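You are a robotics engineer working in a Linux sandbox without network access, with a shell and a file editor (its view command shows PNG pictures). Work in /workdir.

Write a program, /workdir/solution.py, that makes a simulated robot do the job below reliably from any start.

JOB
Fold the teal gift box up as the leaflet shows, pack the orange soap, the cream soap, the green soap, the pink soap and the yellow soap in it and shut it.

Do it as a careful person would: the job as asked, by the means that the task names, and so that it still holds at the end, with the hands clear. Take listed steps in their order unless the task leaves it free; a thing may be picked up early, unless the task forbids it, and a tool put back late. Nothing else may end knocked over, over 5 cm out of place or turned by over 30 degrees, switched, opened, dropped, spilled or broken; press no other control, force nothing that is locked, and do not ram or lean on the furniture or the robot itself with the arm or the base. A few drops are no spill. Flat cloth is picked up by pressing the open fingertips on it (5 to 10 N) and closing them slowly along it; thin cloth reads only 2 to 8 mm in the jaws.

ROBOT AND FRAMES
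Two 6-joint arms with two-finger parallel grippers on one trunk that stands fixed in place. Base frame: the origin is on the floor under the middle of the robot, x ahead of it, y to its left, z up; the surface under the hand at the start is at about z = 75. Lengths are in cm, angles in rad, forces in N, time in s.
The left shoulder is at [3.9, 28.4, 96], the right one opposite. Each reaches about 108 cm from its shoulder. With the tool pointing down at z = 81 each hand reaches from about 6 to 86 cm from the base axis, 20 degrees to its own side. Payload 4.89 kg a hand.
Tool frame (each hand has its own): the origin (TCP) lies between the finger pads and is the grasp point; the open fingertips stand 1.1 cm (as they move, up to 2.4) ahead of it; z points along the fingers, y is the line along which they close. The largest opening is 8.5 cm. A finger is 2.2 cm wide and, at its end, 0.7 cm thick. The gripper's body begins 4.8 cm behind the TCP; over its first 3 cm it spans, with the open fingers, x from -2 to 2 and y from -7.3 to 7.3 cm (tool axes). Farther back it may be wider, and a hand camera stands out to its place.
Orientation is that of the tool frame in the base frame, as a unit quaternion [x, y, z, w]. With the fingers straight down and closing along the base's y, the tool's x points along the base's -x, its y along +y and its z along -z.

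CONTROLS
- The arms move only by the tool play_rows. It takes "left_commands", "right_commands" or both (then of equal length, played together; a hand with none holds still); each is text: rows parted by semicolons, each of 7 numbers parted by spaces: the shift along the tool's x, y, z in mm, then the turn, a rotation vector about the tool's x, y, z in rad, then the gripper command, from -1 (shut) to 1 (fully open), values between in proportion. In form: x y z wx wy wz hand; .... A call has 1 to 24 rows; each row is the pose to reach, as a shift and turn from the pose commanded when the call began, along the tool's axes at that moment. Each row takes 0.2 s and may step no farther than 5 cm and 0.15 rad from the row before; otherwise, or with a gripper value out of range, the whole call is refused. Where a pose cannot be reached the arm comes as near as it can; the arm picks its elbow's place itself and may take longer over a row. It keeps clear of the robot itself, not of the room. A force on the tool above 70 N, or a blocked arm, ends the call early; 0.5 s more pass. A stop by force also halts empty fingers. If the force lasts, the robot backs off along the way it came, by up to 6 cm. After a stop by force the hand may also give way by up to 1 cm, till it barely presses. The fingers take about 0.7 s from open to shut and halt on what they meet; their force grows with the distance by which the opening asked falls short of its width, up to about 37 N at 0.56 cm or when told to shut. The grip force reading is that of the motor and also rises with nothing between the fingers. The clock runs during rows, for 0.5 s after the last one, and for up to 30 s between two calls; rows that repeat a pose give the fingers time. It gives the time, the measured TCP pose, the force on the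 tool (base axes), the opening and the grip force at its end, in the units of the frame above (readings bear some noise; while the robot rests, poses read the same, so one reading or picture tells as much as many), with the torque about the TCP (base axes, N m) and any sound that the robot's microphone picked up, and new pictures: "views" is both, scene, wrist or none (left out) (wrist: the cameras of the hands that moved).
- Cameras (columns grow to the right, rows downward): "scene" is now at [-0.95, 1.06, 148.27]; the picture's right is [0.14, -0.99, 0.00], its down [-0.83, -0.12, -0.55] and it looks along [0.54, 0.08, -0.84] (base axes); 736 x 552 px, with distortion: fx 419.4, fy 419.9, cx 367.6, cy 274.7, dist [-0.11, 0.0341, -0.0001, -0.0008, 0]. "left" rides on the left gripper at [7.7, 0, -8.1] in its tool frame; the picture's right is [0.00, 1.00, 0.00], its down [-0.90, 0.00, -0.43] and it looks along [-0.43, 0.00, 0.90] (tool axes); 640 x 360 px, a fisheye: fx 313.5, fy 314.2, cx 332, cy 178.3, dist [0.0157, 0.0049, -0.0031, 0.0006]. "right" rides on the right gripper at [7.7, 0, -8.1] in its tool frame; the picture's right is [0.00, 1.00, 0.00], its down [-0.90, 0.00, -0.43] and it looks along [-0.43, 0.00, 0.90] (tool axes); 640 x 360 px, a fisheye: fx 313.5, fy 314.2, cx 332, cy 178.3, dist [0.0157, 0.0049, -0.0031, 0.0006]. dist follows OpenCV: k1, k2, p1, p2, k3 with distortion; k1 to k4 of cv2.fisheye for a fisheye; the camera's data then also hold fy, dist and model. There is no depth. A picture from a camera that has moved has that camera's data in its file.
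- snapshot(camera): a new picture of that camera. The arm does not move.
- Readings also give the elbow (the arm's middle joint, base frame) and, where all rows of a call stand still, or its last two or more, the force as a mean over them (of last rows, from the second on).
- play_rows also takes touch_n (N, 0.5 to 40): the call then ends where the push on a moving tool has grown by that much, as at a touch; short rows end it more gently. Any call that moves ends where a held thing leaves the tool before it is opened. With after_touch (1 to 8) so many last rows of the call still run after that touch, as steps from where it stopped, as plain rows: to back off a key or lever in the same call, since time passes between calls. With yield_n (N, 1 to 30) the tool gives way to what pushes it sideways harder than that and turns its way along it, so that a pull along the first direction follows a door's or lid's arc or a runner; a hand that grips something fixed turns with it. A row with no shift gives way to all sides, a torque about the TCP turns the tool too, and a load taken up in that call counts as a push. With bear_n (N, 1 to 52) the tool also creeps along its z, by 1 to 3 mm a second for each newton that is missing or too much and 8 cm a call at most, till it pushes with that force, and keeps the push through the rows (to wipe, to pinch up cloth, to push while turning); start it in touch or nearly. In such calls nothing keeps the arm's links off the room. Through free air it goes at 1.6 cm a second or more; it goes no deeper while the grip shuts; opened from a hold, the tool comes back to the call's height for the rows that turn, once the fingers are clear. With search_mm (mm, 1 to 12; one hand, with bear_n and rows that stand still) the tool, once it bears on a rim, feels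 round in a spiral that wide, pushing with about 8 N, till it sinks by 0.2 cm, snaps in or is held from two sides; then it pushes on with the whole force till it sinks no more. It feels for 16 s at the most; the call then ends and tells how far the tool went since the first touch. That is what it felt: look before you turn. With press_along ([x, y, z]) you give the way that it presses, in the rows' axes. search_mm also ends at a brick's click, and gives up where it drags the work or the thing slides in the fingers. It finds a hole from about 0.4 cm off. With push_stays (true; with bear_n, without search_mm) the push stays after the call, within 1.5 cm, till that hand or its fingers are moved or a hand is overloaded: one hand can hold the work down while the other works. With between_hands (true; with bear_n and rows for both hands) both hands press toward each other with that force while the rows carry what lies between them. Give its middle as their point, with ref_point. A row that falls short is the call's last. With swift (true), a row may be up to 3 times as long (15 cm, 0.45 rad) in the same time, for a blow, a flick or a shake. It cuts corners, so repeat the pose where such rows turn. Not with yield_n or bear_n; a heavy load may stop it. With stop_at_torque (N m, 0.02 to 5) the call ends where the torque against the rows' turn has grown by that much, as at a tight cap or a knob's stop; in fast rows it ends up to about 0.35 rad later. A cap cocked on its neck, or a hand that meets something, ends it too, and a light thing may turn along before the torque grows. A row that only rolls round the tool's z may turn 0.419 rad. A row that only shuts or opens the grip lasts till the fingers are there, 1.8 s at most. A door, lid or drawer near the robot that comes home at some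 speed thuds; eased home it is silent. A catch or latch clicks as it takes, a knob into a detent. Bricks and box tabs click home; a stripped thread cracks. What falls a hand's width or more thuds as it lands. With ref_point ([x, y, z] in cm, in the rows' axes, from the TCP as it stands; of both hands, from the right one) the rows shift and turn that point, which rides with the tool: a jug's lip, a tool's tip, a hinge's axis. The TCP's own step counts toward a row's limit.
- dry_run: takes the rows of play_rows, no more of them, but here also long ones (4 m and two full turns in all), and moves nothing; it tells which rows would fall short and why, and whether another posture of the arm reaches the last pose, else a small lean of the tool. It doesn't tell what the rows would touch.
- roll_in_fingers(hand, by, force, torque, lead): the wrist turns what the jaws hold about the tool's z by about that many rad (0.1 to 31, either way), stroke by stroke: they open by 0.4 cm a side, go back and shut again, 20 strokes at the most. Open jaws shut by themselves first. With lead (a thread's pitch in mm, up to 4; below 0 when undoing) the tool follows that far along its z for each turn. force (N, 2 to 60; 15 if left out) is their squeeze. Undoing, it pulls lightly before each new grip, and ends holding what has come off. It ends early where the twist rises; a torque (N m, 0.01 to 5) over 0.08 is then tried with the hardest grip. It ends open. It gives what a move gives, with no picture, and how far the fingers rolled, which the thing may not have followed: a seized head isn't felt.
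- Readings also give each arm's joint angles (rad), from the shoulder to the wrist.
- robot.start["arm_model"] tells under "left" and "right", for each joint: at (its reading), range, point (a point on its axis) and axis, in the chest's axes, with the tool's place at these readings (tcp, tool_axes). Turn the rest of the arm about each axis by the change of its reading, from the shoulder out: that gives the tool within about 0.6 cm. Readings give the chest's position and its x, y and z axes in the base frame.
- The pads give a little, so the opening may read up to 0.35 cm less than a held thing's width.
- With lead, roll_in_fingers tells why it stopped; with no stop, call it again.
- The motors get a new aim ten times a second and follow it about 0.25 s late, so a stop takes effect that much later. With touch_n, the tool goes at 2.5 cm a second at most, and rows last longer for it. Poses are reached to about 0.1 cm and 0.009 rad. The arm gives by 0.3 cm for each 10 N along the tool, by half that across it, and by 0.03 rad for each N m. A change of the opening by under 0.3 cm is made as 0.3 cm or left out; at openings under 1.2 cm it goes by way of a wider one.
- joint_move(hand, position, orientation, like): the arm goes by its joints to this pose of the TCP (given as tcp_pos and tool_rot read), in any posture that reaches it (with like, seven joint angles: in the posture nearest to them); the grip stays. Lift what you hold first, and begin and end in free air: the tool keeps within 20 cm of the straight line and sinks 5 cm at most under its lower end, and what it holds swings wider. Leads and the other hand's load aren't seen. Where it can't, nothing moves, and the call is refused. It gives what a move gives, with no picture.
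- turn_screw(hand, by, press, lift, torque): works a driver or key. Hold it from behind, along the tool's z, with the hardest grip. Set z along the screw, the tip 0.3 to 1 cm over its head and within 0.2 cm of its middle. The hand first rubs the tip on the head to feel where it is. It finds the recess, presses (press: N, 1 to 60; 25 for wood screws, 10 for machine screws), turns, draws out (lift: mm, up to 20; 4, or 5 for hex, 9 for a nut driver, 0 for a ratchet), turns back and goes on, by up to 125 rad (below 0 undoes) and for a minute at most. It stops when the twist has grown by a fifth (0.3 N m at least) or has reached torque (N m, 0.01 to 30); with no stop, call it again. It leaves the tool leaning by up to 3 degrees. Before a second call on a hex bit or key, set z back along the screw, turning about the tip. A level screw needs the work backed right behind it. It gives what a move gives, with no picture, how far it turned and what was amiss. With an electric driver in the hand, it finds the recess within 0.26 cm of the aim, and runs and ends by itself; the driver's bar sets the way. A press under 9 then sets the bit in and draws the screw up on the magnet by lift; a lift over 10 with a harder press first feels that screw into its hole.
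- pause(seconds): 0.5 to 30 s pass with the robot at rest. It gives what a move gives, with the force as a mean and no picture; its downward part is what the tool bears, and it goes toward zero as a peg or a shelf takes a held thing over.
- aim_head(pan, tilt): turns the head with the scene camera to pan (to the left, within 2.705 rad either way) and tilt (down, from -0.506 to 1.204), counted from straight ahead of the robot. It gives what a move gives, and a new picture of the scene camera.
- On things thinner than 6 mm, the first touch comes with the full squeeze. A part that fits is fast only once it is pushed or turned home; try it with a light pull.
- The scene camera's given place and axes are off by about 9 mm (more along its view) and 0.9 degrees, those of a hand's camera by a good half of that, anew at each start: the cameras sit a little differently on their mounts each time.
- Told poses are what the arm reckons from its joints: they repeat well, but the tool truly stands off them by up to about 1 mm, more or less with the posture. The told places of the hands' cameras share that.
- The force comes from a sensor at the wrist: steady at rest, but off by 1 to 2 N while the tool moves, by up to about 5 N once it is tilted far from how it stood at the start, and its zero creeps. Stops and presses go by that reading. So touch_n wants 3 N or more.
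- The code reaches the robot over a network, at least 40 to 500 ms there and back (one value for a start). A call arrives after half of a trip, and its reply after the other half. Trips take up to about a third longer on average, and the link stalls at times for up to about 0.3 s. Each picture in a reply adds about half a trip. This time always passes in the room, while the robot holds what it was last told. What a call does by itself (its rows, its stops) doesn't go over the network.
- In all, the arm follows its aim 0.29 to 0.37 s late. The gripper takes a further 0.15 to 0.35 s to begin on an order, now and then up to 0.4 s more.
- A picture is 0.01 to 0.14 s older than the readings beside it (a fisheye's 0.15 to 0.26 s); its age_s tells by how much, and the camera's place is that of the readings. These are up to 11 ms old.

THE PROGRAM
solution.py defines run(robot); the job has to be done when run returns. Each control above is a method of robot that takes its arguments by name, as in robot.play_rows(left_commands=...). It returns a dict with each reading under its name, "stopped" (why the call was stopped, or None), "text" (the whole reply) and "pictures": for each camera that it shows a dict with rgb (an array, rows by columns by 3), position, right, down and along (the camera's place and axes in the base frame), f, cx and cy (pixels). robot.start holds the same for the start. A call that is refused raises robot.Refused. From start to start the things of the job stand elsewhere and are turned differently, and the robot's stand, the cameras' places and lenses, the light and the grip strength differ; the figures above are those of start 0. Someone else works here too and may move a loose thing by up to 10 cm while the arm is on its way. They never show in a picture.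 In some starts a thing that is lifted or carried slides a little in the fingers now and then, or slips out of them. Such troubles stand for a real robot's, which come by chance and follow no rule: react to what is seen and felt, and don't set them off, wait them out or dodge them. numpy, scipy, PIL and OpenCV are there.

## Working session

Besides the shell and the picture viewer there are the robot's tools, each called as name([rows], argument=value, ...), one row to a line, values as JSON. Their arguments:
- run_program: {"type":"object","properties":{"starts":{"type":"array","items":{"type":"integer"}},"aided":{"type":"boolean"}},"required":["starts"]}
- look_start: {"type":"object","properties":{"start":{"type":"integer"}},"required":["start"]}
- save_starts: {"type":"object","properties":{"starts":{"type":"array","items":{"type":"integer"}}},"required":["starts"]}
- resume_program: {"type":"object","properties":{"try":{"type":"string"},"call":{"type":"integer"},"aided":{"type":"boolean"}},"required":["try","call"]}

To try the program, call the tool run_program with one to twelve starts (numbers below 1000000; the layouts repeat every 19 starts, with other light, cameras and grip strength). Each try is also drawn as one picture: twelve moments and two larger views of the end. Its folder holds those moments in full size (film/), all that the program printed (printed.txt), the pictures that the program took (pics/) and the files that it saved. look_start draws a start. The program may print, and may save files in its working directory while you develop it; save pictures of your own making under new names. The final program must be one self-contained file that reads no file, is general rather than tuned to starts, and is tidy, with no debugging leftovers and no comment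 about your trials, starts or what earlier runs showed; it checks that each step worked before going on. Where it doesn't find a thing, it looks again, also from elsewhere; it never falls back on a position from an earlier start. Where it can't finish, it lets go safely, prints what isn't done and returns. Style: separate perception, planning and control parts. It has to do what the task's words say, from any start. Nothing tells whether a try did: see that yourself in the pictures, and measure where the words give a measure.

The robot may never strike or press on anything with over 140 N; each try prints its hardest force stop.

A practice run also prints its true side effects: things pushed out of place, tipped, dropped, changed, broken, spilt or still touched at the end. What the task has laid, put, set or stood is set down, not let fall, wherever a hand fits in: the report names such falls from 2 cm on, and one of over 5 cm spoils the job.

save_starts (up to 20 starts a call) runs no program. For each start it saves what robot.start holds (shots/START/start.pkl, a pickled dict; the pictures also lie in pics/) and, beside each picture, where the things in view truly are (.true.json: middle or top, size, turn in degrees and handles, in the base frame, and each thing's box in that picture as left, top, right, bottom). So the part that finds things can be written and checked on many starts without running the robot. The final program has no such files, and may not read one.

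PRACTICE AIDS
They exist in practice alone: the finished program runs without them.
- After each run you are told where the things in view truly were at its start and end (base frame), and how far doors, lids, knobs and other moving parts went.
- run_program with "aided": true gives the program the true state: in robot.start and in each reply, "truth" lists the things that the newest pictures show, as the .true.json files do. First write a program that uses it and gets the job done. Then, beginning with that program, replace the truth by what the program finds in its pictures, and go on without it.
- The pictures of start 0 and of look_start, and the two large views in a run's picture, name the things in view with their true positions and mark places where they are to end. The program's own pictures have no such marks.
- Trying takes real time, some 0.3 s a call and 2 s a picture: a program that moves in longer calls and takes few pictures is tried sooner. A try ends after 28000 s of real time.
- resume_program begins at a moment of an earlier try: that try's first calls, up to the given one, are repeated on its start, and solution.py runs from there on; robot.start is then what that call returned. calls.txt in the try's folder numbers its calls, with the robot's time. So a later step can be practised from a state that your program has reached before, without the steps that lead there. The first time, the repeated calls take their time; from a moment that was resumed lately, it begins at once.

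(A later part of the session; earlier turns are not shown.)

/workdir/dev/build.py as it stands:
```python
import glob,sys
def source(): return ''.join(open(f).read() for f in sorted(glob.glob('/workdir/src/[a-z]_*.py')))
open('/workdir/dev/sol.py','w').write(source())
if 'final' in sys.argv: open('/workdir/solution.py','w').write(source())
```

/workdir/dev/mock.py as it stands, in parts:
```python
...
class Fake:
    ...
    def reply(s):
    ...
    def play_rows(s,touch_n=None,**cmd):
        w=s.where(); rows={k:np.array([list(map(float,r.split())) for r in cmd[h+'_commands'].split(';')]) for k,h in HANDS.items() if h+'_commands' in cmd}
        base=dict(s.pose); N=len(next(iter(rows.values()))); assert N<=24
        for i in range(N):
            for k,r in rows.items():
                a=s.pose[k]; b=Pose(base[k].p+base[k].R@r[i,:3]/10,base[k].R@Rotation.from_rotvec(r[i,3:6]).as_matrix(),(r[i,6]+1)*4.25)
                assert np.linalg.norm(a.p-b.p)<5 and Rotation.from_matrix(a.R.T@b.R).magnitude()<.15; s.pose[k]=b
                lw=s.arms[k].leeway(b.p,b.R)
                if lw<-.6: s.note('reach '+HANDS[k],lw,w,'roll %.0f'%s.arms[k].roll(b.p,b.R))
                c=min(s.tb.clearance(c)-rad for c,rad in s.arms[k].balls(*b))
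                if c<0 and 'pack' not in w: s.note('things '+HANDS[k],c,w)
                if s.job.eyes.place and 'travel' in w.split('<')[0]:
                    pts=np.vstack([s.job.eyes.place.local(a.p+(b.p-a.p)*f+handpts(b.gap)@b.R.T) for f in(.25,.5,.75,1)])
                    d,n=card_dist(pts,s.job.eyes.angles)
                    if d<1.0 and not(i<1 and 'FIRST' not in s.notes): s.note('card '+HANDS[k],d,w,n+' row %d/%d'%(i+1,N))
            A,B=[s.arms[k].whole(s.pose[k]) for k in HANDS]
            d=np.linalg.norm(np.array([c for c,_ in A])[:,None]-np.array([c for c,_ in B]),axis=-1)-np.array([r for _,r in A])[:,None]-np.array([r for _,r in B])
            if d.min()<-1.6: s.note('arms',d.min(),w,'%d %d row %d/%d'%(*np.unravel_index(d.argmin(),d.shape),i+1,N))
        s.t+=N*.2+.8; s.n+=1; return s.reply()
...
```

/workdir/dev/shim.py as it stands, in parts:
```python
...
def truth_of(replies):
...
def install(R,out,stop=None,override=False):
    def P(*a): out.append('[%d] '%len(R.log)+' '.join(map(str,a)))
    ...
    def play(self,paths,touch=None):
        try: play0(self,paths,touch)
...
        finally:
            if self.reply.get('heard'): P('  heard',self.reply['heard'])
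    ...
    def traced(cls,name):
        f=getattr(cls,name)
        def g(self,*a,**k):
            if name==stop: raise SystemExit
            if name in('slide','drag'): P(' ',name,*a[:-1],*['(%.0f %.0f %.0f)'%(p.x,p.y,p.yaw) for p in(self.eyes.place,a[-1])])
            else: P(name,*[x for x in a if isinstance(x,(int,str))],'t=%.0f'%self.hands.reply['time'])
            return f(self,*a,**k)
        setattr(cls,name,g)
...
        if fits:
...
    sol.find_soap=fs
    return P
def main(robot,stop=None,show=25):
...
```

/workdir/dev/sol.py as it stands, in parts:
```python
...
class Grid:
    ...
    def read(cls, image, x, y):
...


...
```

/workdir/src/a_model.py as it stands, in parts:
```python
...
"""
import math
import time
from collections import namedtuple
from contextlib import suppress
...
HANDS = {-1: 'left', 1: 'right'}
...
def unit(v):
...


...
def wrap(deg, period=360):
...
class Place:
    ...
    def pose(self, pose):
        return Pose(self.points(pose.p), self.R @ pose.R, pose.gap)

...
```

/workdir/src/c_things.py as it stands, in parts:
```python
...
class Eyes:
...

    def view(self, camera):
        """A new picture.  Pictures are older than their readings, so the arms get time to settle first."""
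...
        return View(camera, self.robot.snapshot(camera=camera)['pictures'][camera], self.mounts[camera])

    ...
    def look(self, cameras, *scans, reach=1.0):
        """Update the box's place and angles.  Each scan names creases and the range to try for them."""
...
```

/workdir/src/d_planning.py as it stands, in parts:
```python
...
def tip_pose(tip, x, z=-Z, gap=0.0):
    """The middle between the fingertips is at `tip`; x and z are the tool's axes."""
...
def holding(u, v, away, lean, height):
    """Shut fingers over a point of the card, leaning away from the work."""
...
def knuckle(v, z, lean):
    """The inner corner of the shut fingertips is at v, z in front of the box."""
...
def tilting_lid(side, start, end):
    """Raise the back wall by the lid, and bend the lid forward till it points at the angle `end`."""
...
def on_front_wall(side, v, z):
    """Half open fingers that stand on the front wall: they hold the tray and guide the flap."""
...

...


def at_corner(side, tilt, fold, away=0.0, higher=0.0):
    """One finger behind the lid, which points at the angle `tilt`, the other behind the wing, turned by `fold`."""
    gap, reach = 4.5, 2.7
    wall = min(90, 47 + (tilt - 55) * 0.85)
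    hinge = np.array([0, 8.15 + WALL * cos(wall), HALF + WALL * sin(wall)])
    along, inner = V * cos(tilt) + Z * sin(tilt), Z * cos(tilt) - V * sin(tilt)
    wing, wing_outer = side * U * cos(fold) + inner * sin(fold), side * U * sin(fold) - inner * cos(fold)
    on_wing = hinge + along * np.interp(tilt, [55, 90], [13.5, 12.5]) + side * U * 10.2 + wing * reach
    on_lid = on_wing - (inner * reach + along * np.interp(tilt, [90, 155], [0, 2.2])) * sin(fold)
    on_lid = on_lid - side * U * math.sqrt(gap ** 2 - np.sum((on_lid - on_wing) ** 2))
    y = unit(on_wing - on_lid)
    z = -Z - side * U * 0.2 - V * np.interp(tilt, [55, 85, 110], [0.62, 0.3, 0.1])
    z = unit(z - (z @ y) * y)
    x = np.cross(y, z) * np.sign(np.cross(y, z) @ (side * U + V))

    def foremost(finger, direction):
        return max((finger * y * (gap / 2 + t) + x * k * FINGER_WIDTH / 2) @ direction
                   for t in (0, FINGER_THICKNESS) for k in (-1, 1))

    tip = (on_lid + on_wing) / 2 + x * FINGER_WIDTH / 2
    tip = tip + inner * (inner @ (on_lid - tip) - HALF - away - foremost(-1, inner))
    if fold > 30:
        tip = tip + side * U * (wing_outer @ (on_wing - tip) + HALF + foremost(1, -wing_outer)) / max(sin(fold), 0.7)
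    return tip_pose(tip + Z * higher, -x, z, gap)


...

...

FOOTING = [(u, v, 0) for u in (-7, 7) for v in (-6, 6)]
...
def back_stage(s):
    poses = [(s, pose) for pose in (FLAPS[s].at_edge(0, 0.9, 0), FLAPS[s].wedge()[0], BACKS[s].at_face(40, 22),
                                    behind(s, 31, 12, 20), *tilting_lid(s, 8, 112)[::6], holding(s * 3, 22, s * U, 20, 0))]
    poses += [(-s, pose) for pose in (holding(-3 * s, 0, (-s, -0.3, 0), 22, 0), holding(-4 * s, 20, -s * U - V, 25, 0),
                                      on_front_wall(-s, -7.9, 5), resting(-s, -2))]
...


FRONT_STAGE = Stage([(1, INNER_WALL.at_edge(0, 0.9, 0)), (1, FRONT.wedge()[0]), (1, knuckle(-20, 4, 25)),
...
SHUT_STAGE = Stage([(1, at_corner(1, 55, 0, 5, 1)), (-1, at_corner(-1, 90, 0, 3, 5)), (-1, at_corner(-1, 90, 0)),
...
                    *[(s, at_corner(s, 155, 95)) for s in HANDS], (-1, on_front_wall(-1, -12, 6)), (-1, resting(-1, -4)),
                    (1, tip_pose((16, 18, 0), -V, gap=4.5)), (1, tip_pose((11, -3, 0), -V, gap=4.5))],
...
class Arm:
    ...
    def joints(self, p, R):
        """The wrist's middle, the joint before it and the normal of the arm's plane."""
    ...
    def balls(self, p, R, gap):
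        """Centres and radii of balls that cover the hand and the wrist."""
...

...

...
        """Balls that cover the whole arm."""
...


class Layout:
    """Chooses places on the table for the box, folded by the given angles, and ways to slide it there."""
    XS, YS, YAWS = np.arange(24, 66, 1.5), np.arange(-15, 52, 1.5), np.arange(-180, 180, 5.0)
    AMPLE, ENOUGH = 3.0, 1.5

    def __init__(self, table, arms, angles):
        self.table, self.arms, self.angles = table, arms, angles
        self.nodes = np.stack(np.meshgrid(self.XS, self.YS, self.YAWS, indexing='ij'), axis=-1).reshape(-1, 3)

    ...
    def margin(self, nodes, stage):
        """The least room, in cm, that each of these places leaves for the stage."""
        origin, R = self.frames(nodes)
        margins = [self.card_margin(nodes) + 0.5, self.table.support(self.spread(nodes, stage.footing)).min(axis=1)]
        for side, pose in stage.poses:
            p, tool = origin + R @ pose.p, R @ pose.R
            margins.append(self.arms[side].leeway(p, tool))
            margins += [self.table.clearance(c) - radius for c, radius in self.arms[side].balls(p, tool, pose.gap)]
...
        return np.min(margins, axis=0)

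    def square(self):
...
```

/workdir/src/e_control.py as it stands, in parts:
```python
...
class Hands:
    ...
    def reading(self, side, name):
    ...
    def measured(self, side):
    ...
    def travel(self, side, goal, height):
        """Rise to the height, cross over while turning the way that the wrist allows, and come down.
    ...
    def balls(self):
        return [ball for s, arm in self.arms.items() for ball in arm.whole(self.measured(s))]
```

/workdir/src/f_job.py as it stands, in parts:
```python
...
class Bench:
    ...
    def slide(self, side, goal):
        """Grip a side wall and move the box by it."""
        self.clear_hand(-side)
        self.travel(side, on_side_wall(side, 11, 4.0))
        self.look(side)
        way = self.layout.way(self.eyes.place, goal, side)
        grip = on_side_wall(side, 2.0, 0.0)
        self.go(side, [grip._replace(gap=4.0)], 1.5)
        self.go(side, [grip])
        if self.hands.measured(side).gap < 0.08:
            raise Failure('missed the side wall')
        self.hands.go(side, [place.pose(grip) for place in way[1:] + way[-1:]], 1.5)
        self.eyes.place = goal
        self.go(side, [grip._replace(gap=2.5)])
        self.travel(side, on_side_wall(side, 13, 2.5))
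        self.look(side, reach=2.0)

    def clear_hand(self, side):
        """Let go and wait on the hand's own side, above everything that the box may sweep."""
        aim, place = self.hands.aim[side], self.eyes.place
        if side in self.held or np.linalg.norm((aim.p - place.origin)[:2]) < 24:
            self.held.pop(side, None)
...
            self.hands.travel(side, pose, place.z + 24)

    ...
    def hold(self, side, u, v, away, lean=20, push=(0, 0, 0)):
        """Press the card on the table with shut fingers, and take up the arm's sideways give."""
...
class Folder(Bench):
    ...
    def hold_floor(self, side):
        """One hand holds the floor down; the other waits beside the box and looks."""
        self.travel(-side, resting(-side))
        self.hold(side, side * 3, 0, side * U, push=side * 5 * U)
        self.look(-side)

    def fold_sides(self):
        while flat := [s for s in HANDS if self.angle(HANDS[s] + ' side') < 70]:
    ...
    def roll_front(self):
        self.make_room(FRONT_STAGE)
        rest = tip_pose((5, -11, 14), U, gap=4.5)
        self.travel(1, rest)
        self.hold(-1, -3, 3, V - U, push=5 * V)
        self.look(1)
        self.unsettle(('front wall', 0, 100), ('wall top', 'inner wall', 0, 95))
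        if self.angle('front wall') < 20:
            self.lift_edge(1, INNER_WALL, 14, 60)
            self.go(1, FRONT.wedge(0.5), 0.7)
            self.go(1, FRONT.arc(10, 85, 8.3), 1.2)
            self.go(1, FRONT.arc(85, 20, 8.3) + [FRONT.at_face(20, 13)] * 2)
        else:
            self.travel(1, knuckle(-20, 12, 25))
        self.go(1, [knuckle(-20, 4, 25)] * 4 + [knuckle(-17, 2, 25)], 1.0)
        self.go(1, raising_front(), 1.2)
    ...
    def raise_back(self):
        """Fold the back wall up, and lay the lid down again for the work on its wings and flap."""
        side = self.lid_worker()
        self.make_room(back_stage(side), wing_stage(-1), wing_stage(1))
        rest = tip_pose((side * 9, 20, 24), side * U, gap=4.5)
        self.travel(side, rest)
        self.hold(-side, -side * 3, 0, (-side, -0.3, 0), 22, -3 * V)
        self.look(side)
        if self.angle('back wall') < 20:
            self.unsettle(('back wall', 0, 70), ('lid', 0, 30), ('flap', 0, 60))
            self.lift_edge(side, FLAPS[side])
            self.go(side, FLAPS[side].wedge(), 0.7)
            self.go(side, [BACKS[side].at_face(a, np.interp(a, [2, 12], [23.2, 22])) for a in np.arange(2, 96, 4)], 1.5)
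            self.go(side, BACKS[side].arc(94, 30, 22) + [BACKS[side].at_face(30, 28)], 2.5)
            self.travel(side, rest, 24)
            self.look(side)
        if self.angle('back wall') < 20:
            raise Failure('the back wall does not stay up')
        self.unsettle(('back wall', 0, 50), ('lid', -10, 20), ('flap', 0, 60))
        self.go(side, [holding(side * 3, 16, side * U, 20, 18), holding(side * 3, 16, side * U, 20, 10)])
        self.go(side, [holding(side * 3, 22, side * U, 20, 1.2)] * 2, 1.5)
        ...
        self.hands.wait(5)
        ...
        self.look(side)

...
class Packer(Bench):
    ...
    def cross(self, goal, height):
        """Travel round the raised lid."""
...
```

```bash
cd /workdir; python3 - <<'E'
p='/workdir/src/d_planning.py'; s=open(p).read()
def rep(a,b):
    global s
    assert s.count(a)==1,(a,s.count(a)); s=s.replace(a,b)
rep("Stage = namedtuple('Stage', 'poses footing')\n",
    "# The poses that the hands take, the points that need the table under them, and poses that are taken together.\nStage = namedtuple('Stage', 'poses footing pairs', defaults=((),))\n")
rep("    return Stage(poses, [(3 * s, 34, 0), *FOOTING])",
    "    together = {s: tilting_lid(s, 8, 112)[0], -s: on_front_wall(-s, -7.9, 5)}\n    return Stage(poses, [(3 * s, 34, 0), *FOOTING], [together])")
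rep("(-1, holding(-3, 3, V - U, 20, 0))], [(-1, -20, 0), (1, -20, 0)])",
    "(-1, holding(-3, 3, V - U, 20, 0))], [(-1, -20, 0), (1, -20, 0)],\n                    [{1: knuckle(-20, 4, 25), -1: holding(-3, 3, V - U, 20, 0)}])")
rep("(-1, at_corner(-1, 90, 0)),\n","(-1, at_corner(-1, 90, 0)),\n                    (-1, BESIDE_LID),\n")
rep("def at_corner(","BESIDE_LID = tip_pose((-16, 11, 24), -V, gap=4.5)\n\n\ndef at_corner(")
a=s.index("    def whole(self, pose, elbow):"); b=s.index("class Layout:")
s=s[:a]+'''    def forearm(self, p, R):
        """Points from the elbow to the forearm's end."""
        _, joint, normal = self.joints(p, R)
        span = joint - self.offset * normal - self.base
        length = np.minimum(np.linalg.norm(span, axis=-1, keepdims=True), self.upper + self.fore)
        along = (self.upper ** 2 - self.fore ** 2 + length ** 2) / (2 * length)
        elbow = unit(span) * along + np.cross(unit(span), normal) * np.sqrt(np.maximum(self.upper ** 2 - along ** 2, 0))
        return [self.base + elbow + (span - elbow) * k for k in np.linspace(0, 1, 9)]

    def whole(self, pose):
        """Balls that cover the whole arm."""
        forearm, aside = self.forearm(pose.p, pose.R), self.offset * self.joints(pose.p, pose.R)[2]
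        links = ((self.base, self.base + aside), (self.base + aside, forearm[0] + aside))
        upper = [a + (b - a) * k for a, b in links for k in np.linspace(0, 1, 9)]
        return self.balls(*pose) + [(centre, 7.0) for centre in upper + forearm]


'''+s[b:]
rep('''        return np.min(margins, axis=0)
''','''        for pair in stage.pairs:
            poses = {s: (origin + R @ pose.p, R @ pose.R) for s, pose in pair.items()}
            margins += [np.linalg.norm(a - b, axis=1) - 10.5 for s in HANDS
                        for a in self.arms[s].forearm(*poses[s]) for b in self.arms[-s].joints(*poses[-s])[:2]]
        return np.min(margins, axis=0)
''')
open(p,'w').write(s)
p='/workdir/src/e_control.py'; s=open(p).read()
rep("arm.whole(self.measured(s), self.reading(s, 'elbow'))","arm.whole(self.measured(s))")
open(p,'w').write(s)
p='/workdir/src/f_job.py'; s=open(p).read()
rep("tip_pose((-18, 14, 22), -V, gap=4.5)","BESIDE_LID")
rep("pose = tip_pose((min(place.x, 44), np.clip(place.y - side * 26, -30, 44), place.z + 26), -U, gap=4.5)\n            self.hands.travel(side, pose, place.z + 24)",
    "pose = tip_pose((40, np.clip(place.y - side * 29, -32, 54), place.z + 28), -U, gap=4.5)\n            self.hands.travel(side, pose, place.z + 24)")
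rep("""        self.look(-side)
        self.hold(side, side * 3, 0, side * U, push=side * 5 * U)
""","""        self.hold(side, side * 3, 0, side * U, push=side * 5 * U)
        self.look(-side)
""")
rep("""        self.look(1)
        self.hold(-1, -3, 3, V - U, push=5 * V)
""","""        self.hold(-1, -3, 3, V - U, push=5 * V)
        self.look(1)
""")
rep("""        self.look(side)
        self.hold(-side, -side * 3, 0, (-side, -0.3, 0), 22, -3 * V)
""","""        self.hold(-side, -side * 3, 0, (-side, -0.3, 0), 22, -3 * V)
        self.look(side)
""")
open(p,'w').write(s)
p='/workdir/src/c_things.py'; s=open(p).read()
rep("""    def view(self, camera):
""","""    def view(self, camera):
        \"\"\"A new picture.  Pictures are older than their readings, so the arms get time to settle first.\"\"\"
        time.sleep(0.45)
""")
open(p,'w').write(s)
p='/workdir/src/a_model.py'; s=open(p).read()
rep("import math\n","import math\nimport time\n")
open(p,'w').write(s)
p='/workdir/dev/t2.py'; s=open(p).read()
rep(",8.5),np.array(st[h+'_elbow']))",",8.5))")
open(p,'w').write(s)
p='/workdir/dev/mock.py'; s=open(p).read()
rep("whole(s.pose[k],elbow(s.arms[k],*s.pose[k][:2]))","whole(s.pose[k])")
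rep("if d.min()<0:","if d.min()<-1.6:")
open(p,'w').write(s)
p='/workdir/dev/shim.py'; s=open(p).read()
a=s.index("    for n in('fold_side'"); b=s.index("    return P")
s=s[:a]+'''    for n in('fold_side','fold_ear','roll_front','raise_back','fold_wings','fold_flap','stand_lid','pack','shut','slide','drag','lay_flat','search'): traced(Job,n)
    sol.print=lambda *a: P('!!',*a)
    fs0=sol.find_soap
    def fs(view,colour,z,*a,**k):
        fits=fs0(view,colour,z,*a,**k)
        if k.get('slack')==0.1 or view.camera=='scene': return fits
        t=truth_of([R.log[-1][2]])[2].get(colour); txt='  soap %s'%colour
        if fits:
            f=fits[0]; c=f.place.origin+Z*f.size[2]/2; txt+=' n%d h%.1f fit %.2f'%(len(fits),f.size[2],f.misfit)
            txt+=' err %.2f %.2f %.2f %.0f'%(*(c-t['centre']),wrap(f.place.yaw-t['yaw'],180)) if t else ' at %.1f %.1f %.1f %.0f'%(*c,f.place.yaw)
        else: txt+=' NONE'
        if t: txt+=' true %s %s tilt %s'%(t['centre'],t['yaw'],t.get('tilt'))
        P(txt); return fits
    sol.find_soap=fs
'''+s[b:]
rep("P(' ',name,*['(%.0f","P(' ',name,*a[:-1],*['(%.0f")
rep("except Stopped as e:\n            P('  STOP',str(e)[:70],str(self.reply.get(str(e),''))[:110]); raise",
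    "except Failure as e:\n            P('  STOP',str(e)[:80],*[str(v)[:110] for k,v in self.reply.items() if 'out of reach' in k]); raise")
open(p,'w').write(s)
E
cd dev; python3 build.py; export OMP_NUM_THREADS=1; echo 3 5 10 11 15 17 | tr ' ' '\n' | xargs -P2 -I{} sh -c 'python3 mock.py {} > /tmp/mock{}.txt 2>&1'; for i in 3 5 10 11 15 17; do grep -v "^The box is\|lid row 3/1[0-9]\|travel<shut lid row\|rise<survey" /tmp/mock$i.txt | sed 's/fold_//g; s/make_room<//; s/slide//g'; done
```

```text
3 t 873 calls 324 pics 74 worker -1 sides:drag()(38 13 -82) sides:(-1,)(39 18 -90) ears:(1,)(48 12 -70) raise_back:(1,)(31 19 -105) wings:(1,)(31 13 -75) flap:(1,)(30 10 -90) pack_soaps:(1,)(43 16 -95) w4 w4 w6 w4 w6
5 t 849 calls 308 pics 70 worker -1 sides:drag()(43 22 -8) sides:(1,)(52 21 -90) raise_back:(1,)(42 12 -90) wings:(1,)(42 24 -105) pack_soaps:(1,)(48 22 -110) w4 w4 w4 w6 w6
    arms -4.0 travel<stand_lid 26 9 row 14/14
    arms -3.2 stand_lid 26 9 row 1/24
10 t 932 calls 344 pics 79 worker -1 sides:(1,)(48 19 -90) ears:(-1,)(46 12 -80) ears:(-1,)(48 19 -90) roll_front:(-1,)(51 15 -75) raise_back:(1,)(37 19 -100) wings:(1,)(39 9 -70) wings:(-1,)(40 10 -70) flap:(1,)(37 19 -100) pack_soaps:(1,)(43 22 -100) w4 w4 w6 w4 w6
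    card right -0.1 travel<raise_back lid row 5/15
    things left -0.1 fold<wings 
    things left -0.4 tuck_wings<shut 
11 t 831 calls 303 pics 69 worker -1 sides:(1,)(49 24 -90) raise_back:(1,)(39 19 -95) wings:(1,)(46 18 -95) pack_soaps:(1,)(46 28 -110) w4 w4 w6 w4 w6
    arms -4.9 roll_front 23 9 row 3/10
15 t 875 calls 322 pics 73 worker -1 ears:(-1,)(48 16 -80) roll_front:(-1,)(51 18 -90) raise_back:(-1,)(37 24 -105) wings:(1,)(34 19 -75) flap:(1,)(34 19 -100) pack_soaps:(1,)(49 25 -110) w4 w4 w6 w4 w6
    arms -2.4 travel<stand_lid 25 9 row 14/14
    arms -2.0 stand_lid 25 9 row 1/24
    things left -0.5 tuck_wings<shut 
17 t 877 calls 322 pics 73 worker -1 ears:(1,)(46 15 -85) roll_front:(1,)(51 15 -90) raise_back:(1,)(34 19 -105) wings:(1,)(30 19 -90) flap:(1,)(30 18 -105) pack_soaps:(1,)(43 19 -100) w4 w4 w6 w4 w6
    arms -3.0 travel<stand_lid 25 9 row 14/14
    arms -2.6 stand_lid 25 9 row 1/24
```

```bash
cd /workdir; python3 - <<'E'
p='/workdir/src/d_planning.py'; s=open(p).read()
def rep(a,b):
    global s
    assert s.count(a)==1,(a,s.count(a)); s=s.replace(a,b)
a=s.index("    def forearm(self, p, R):"); b=s.index("class Layout:")
s=s[:a]+'''    def limbs(self, p, R):
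        """Points along the upper arm and the forearm."""
        _, joint, normal = self.joints(p, R)
        aside = self.offset * normal
        span = joint - aside - self.base
        length = np.minimum(np.linalg.norm(span, axis=-1, keepdims=True), self.upper + self.fore)
        along = (self.upper ** 2 - self.fore ** 2 + length ** 2) / (2 * length)
        elbow = unit(span) * along + np.cross(unit(span), normal) * np.sqrt(np.maximum(self.upper ** 2 - along ** 2, 0))
        return [self.base + point for k in np.linspace(0, 1, 9) for point in (aside + elbow * k, elbow + (span - elbow) * k)]

    def whole(self, pose):
        """Balls that cover the whole arm."""
        return self.balls(*pose) + [(centre, 7.0) for centre in (self.base, *self.limbs(pose.p, pose.R))]


'''+s[b:]
rep("self.arms[s].forearm(*poses[s])","self.arms[s].limbs(*poses[s])")
open(p,'w').write(s)
E
cd dev; python3 build.py; export OMP_NUM_THREADS=1; echo 5 11 15 17 10 13 | tr ' ' '\n' | xargs -P2 -I{} sh -c 'python3 mock.py {} > /tmp/mock{}.txt 2>&1'; for i in 5 10 11 13 15 17; do grep -v "^The box is\|lid row 3/1[0-9]\|travel<shut lid row\|rise<survey" /tmp/mock$i.txt | sed 's/fold_//g; s/make_room<//; s/slide//g'; done; cat > ../solution.py <<'E'
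import sys; sys.path.insert(0,'/workdir/dev')
import shim
def run(robot): shim.main(robot,show=0)
E
```

```text
5 t 863 calls 316 pics 72 worker -1 sides:drag()(43 22 -8) sides:(1,)(52 19 -90) raise_back:(1,)(42 12 -90) wings:(1,)(42 18 -90) flap:(1,)(42 12 -90) pack_soaps:(1,)(48 22 -110) w4 w4 w4 w6 w6
10 t 932 calls 344 pics 79 worker -1 sides:(1,)(48 19 -90) ears:(-1,)(46 12 -80) ears:(-1,)(48 19 -90) roll_front:(-1,)(51 15 -75) raise_back:(1,)(37 19 -100) wings:(1,)(39 9 -70) wings:(-1,)(40 10 -70) flap:(1,)(37 19 -100) pack_soaps:(1,)(43 22 -100) w4 w4 w6 w4 w6
    card right -0.1 travel<raise_back lid row 5/15
    things left -0.1 fold<wings 
    things left -0.4 tuck_wings<shut 
11 t 831 calls 303 pics 69 worker -1 sides:(1,)(51 19 -90) raise_back:(1,)(39 18 -95) wings:(1,)(46 18 -95) pack_soaps:(1,)(46 28 -110) w4 w4 w6 w4 w6
13 t 846 calls 307 pics 69 worker -1 ears:(1,)(49 12 -85) raise_back:(1,)(36 9 -80) wings:(1,)(37 19 -95) pack_soaps:(1,)(46 24 -110) w4 w4 w4 w6 w6
15 t 874 calls 323 pics 73 worker -1 ears:(-1,)(48 16 -80) roll_front:(-1,)(51 18 -90) raise_back:(-1,)(37 19 -95) wings:(1,)(34 19 -75) flap:(1,)(34 18 -95) pack_soaps:(1,)(49 25 -110) w4 w4 w6 w4 w6
    things left -0.5 tuck_wings<shut 
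17 t 876 calls 322 pics 73 worker -1 ears:(1,)(46 15 -85) roll_front:(1,)(51 15 -90) raise_back:(-1,)(40 13 -95) wings:(1,)(30 18 -90) flap:(1,)(28 15 -95) pack_soaps:(1,)(43 19 -100) w4 w4 w6 w4 w6
```

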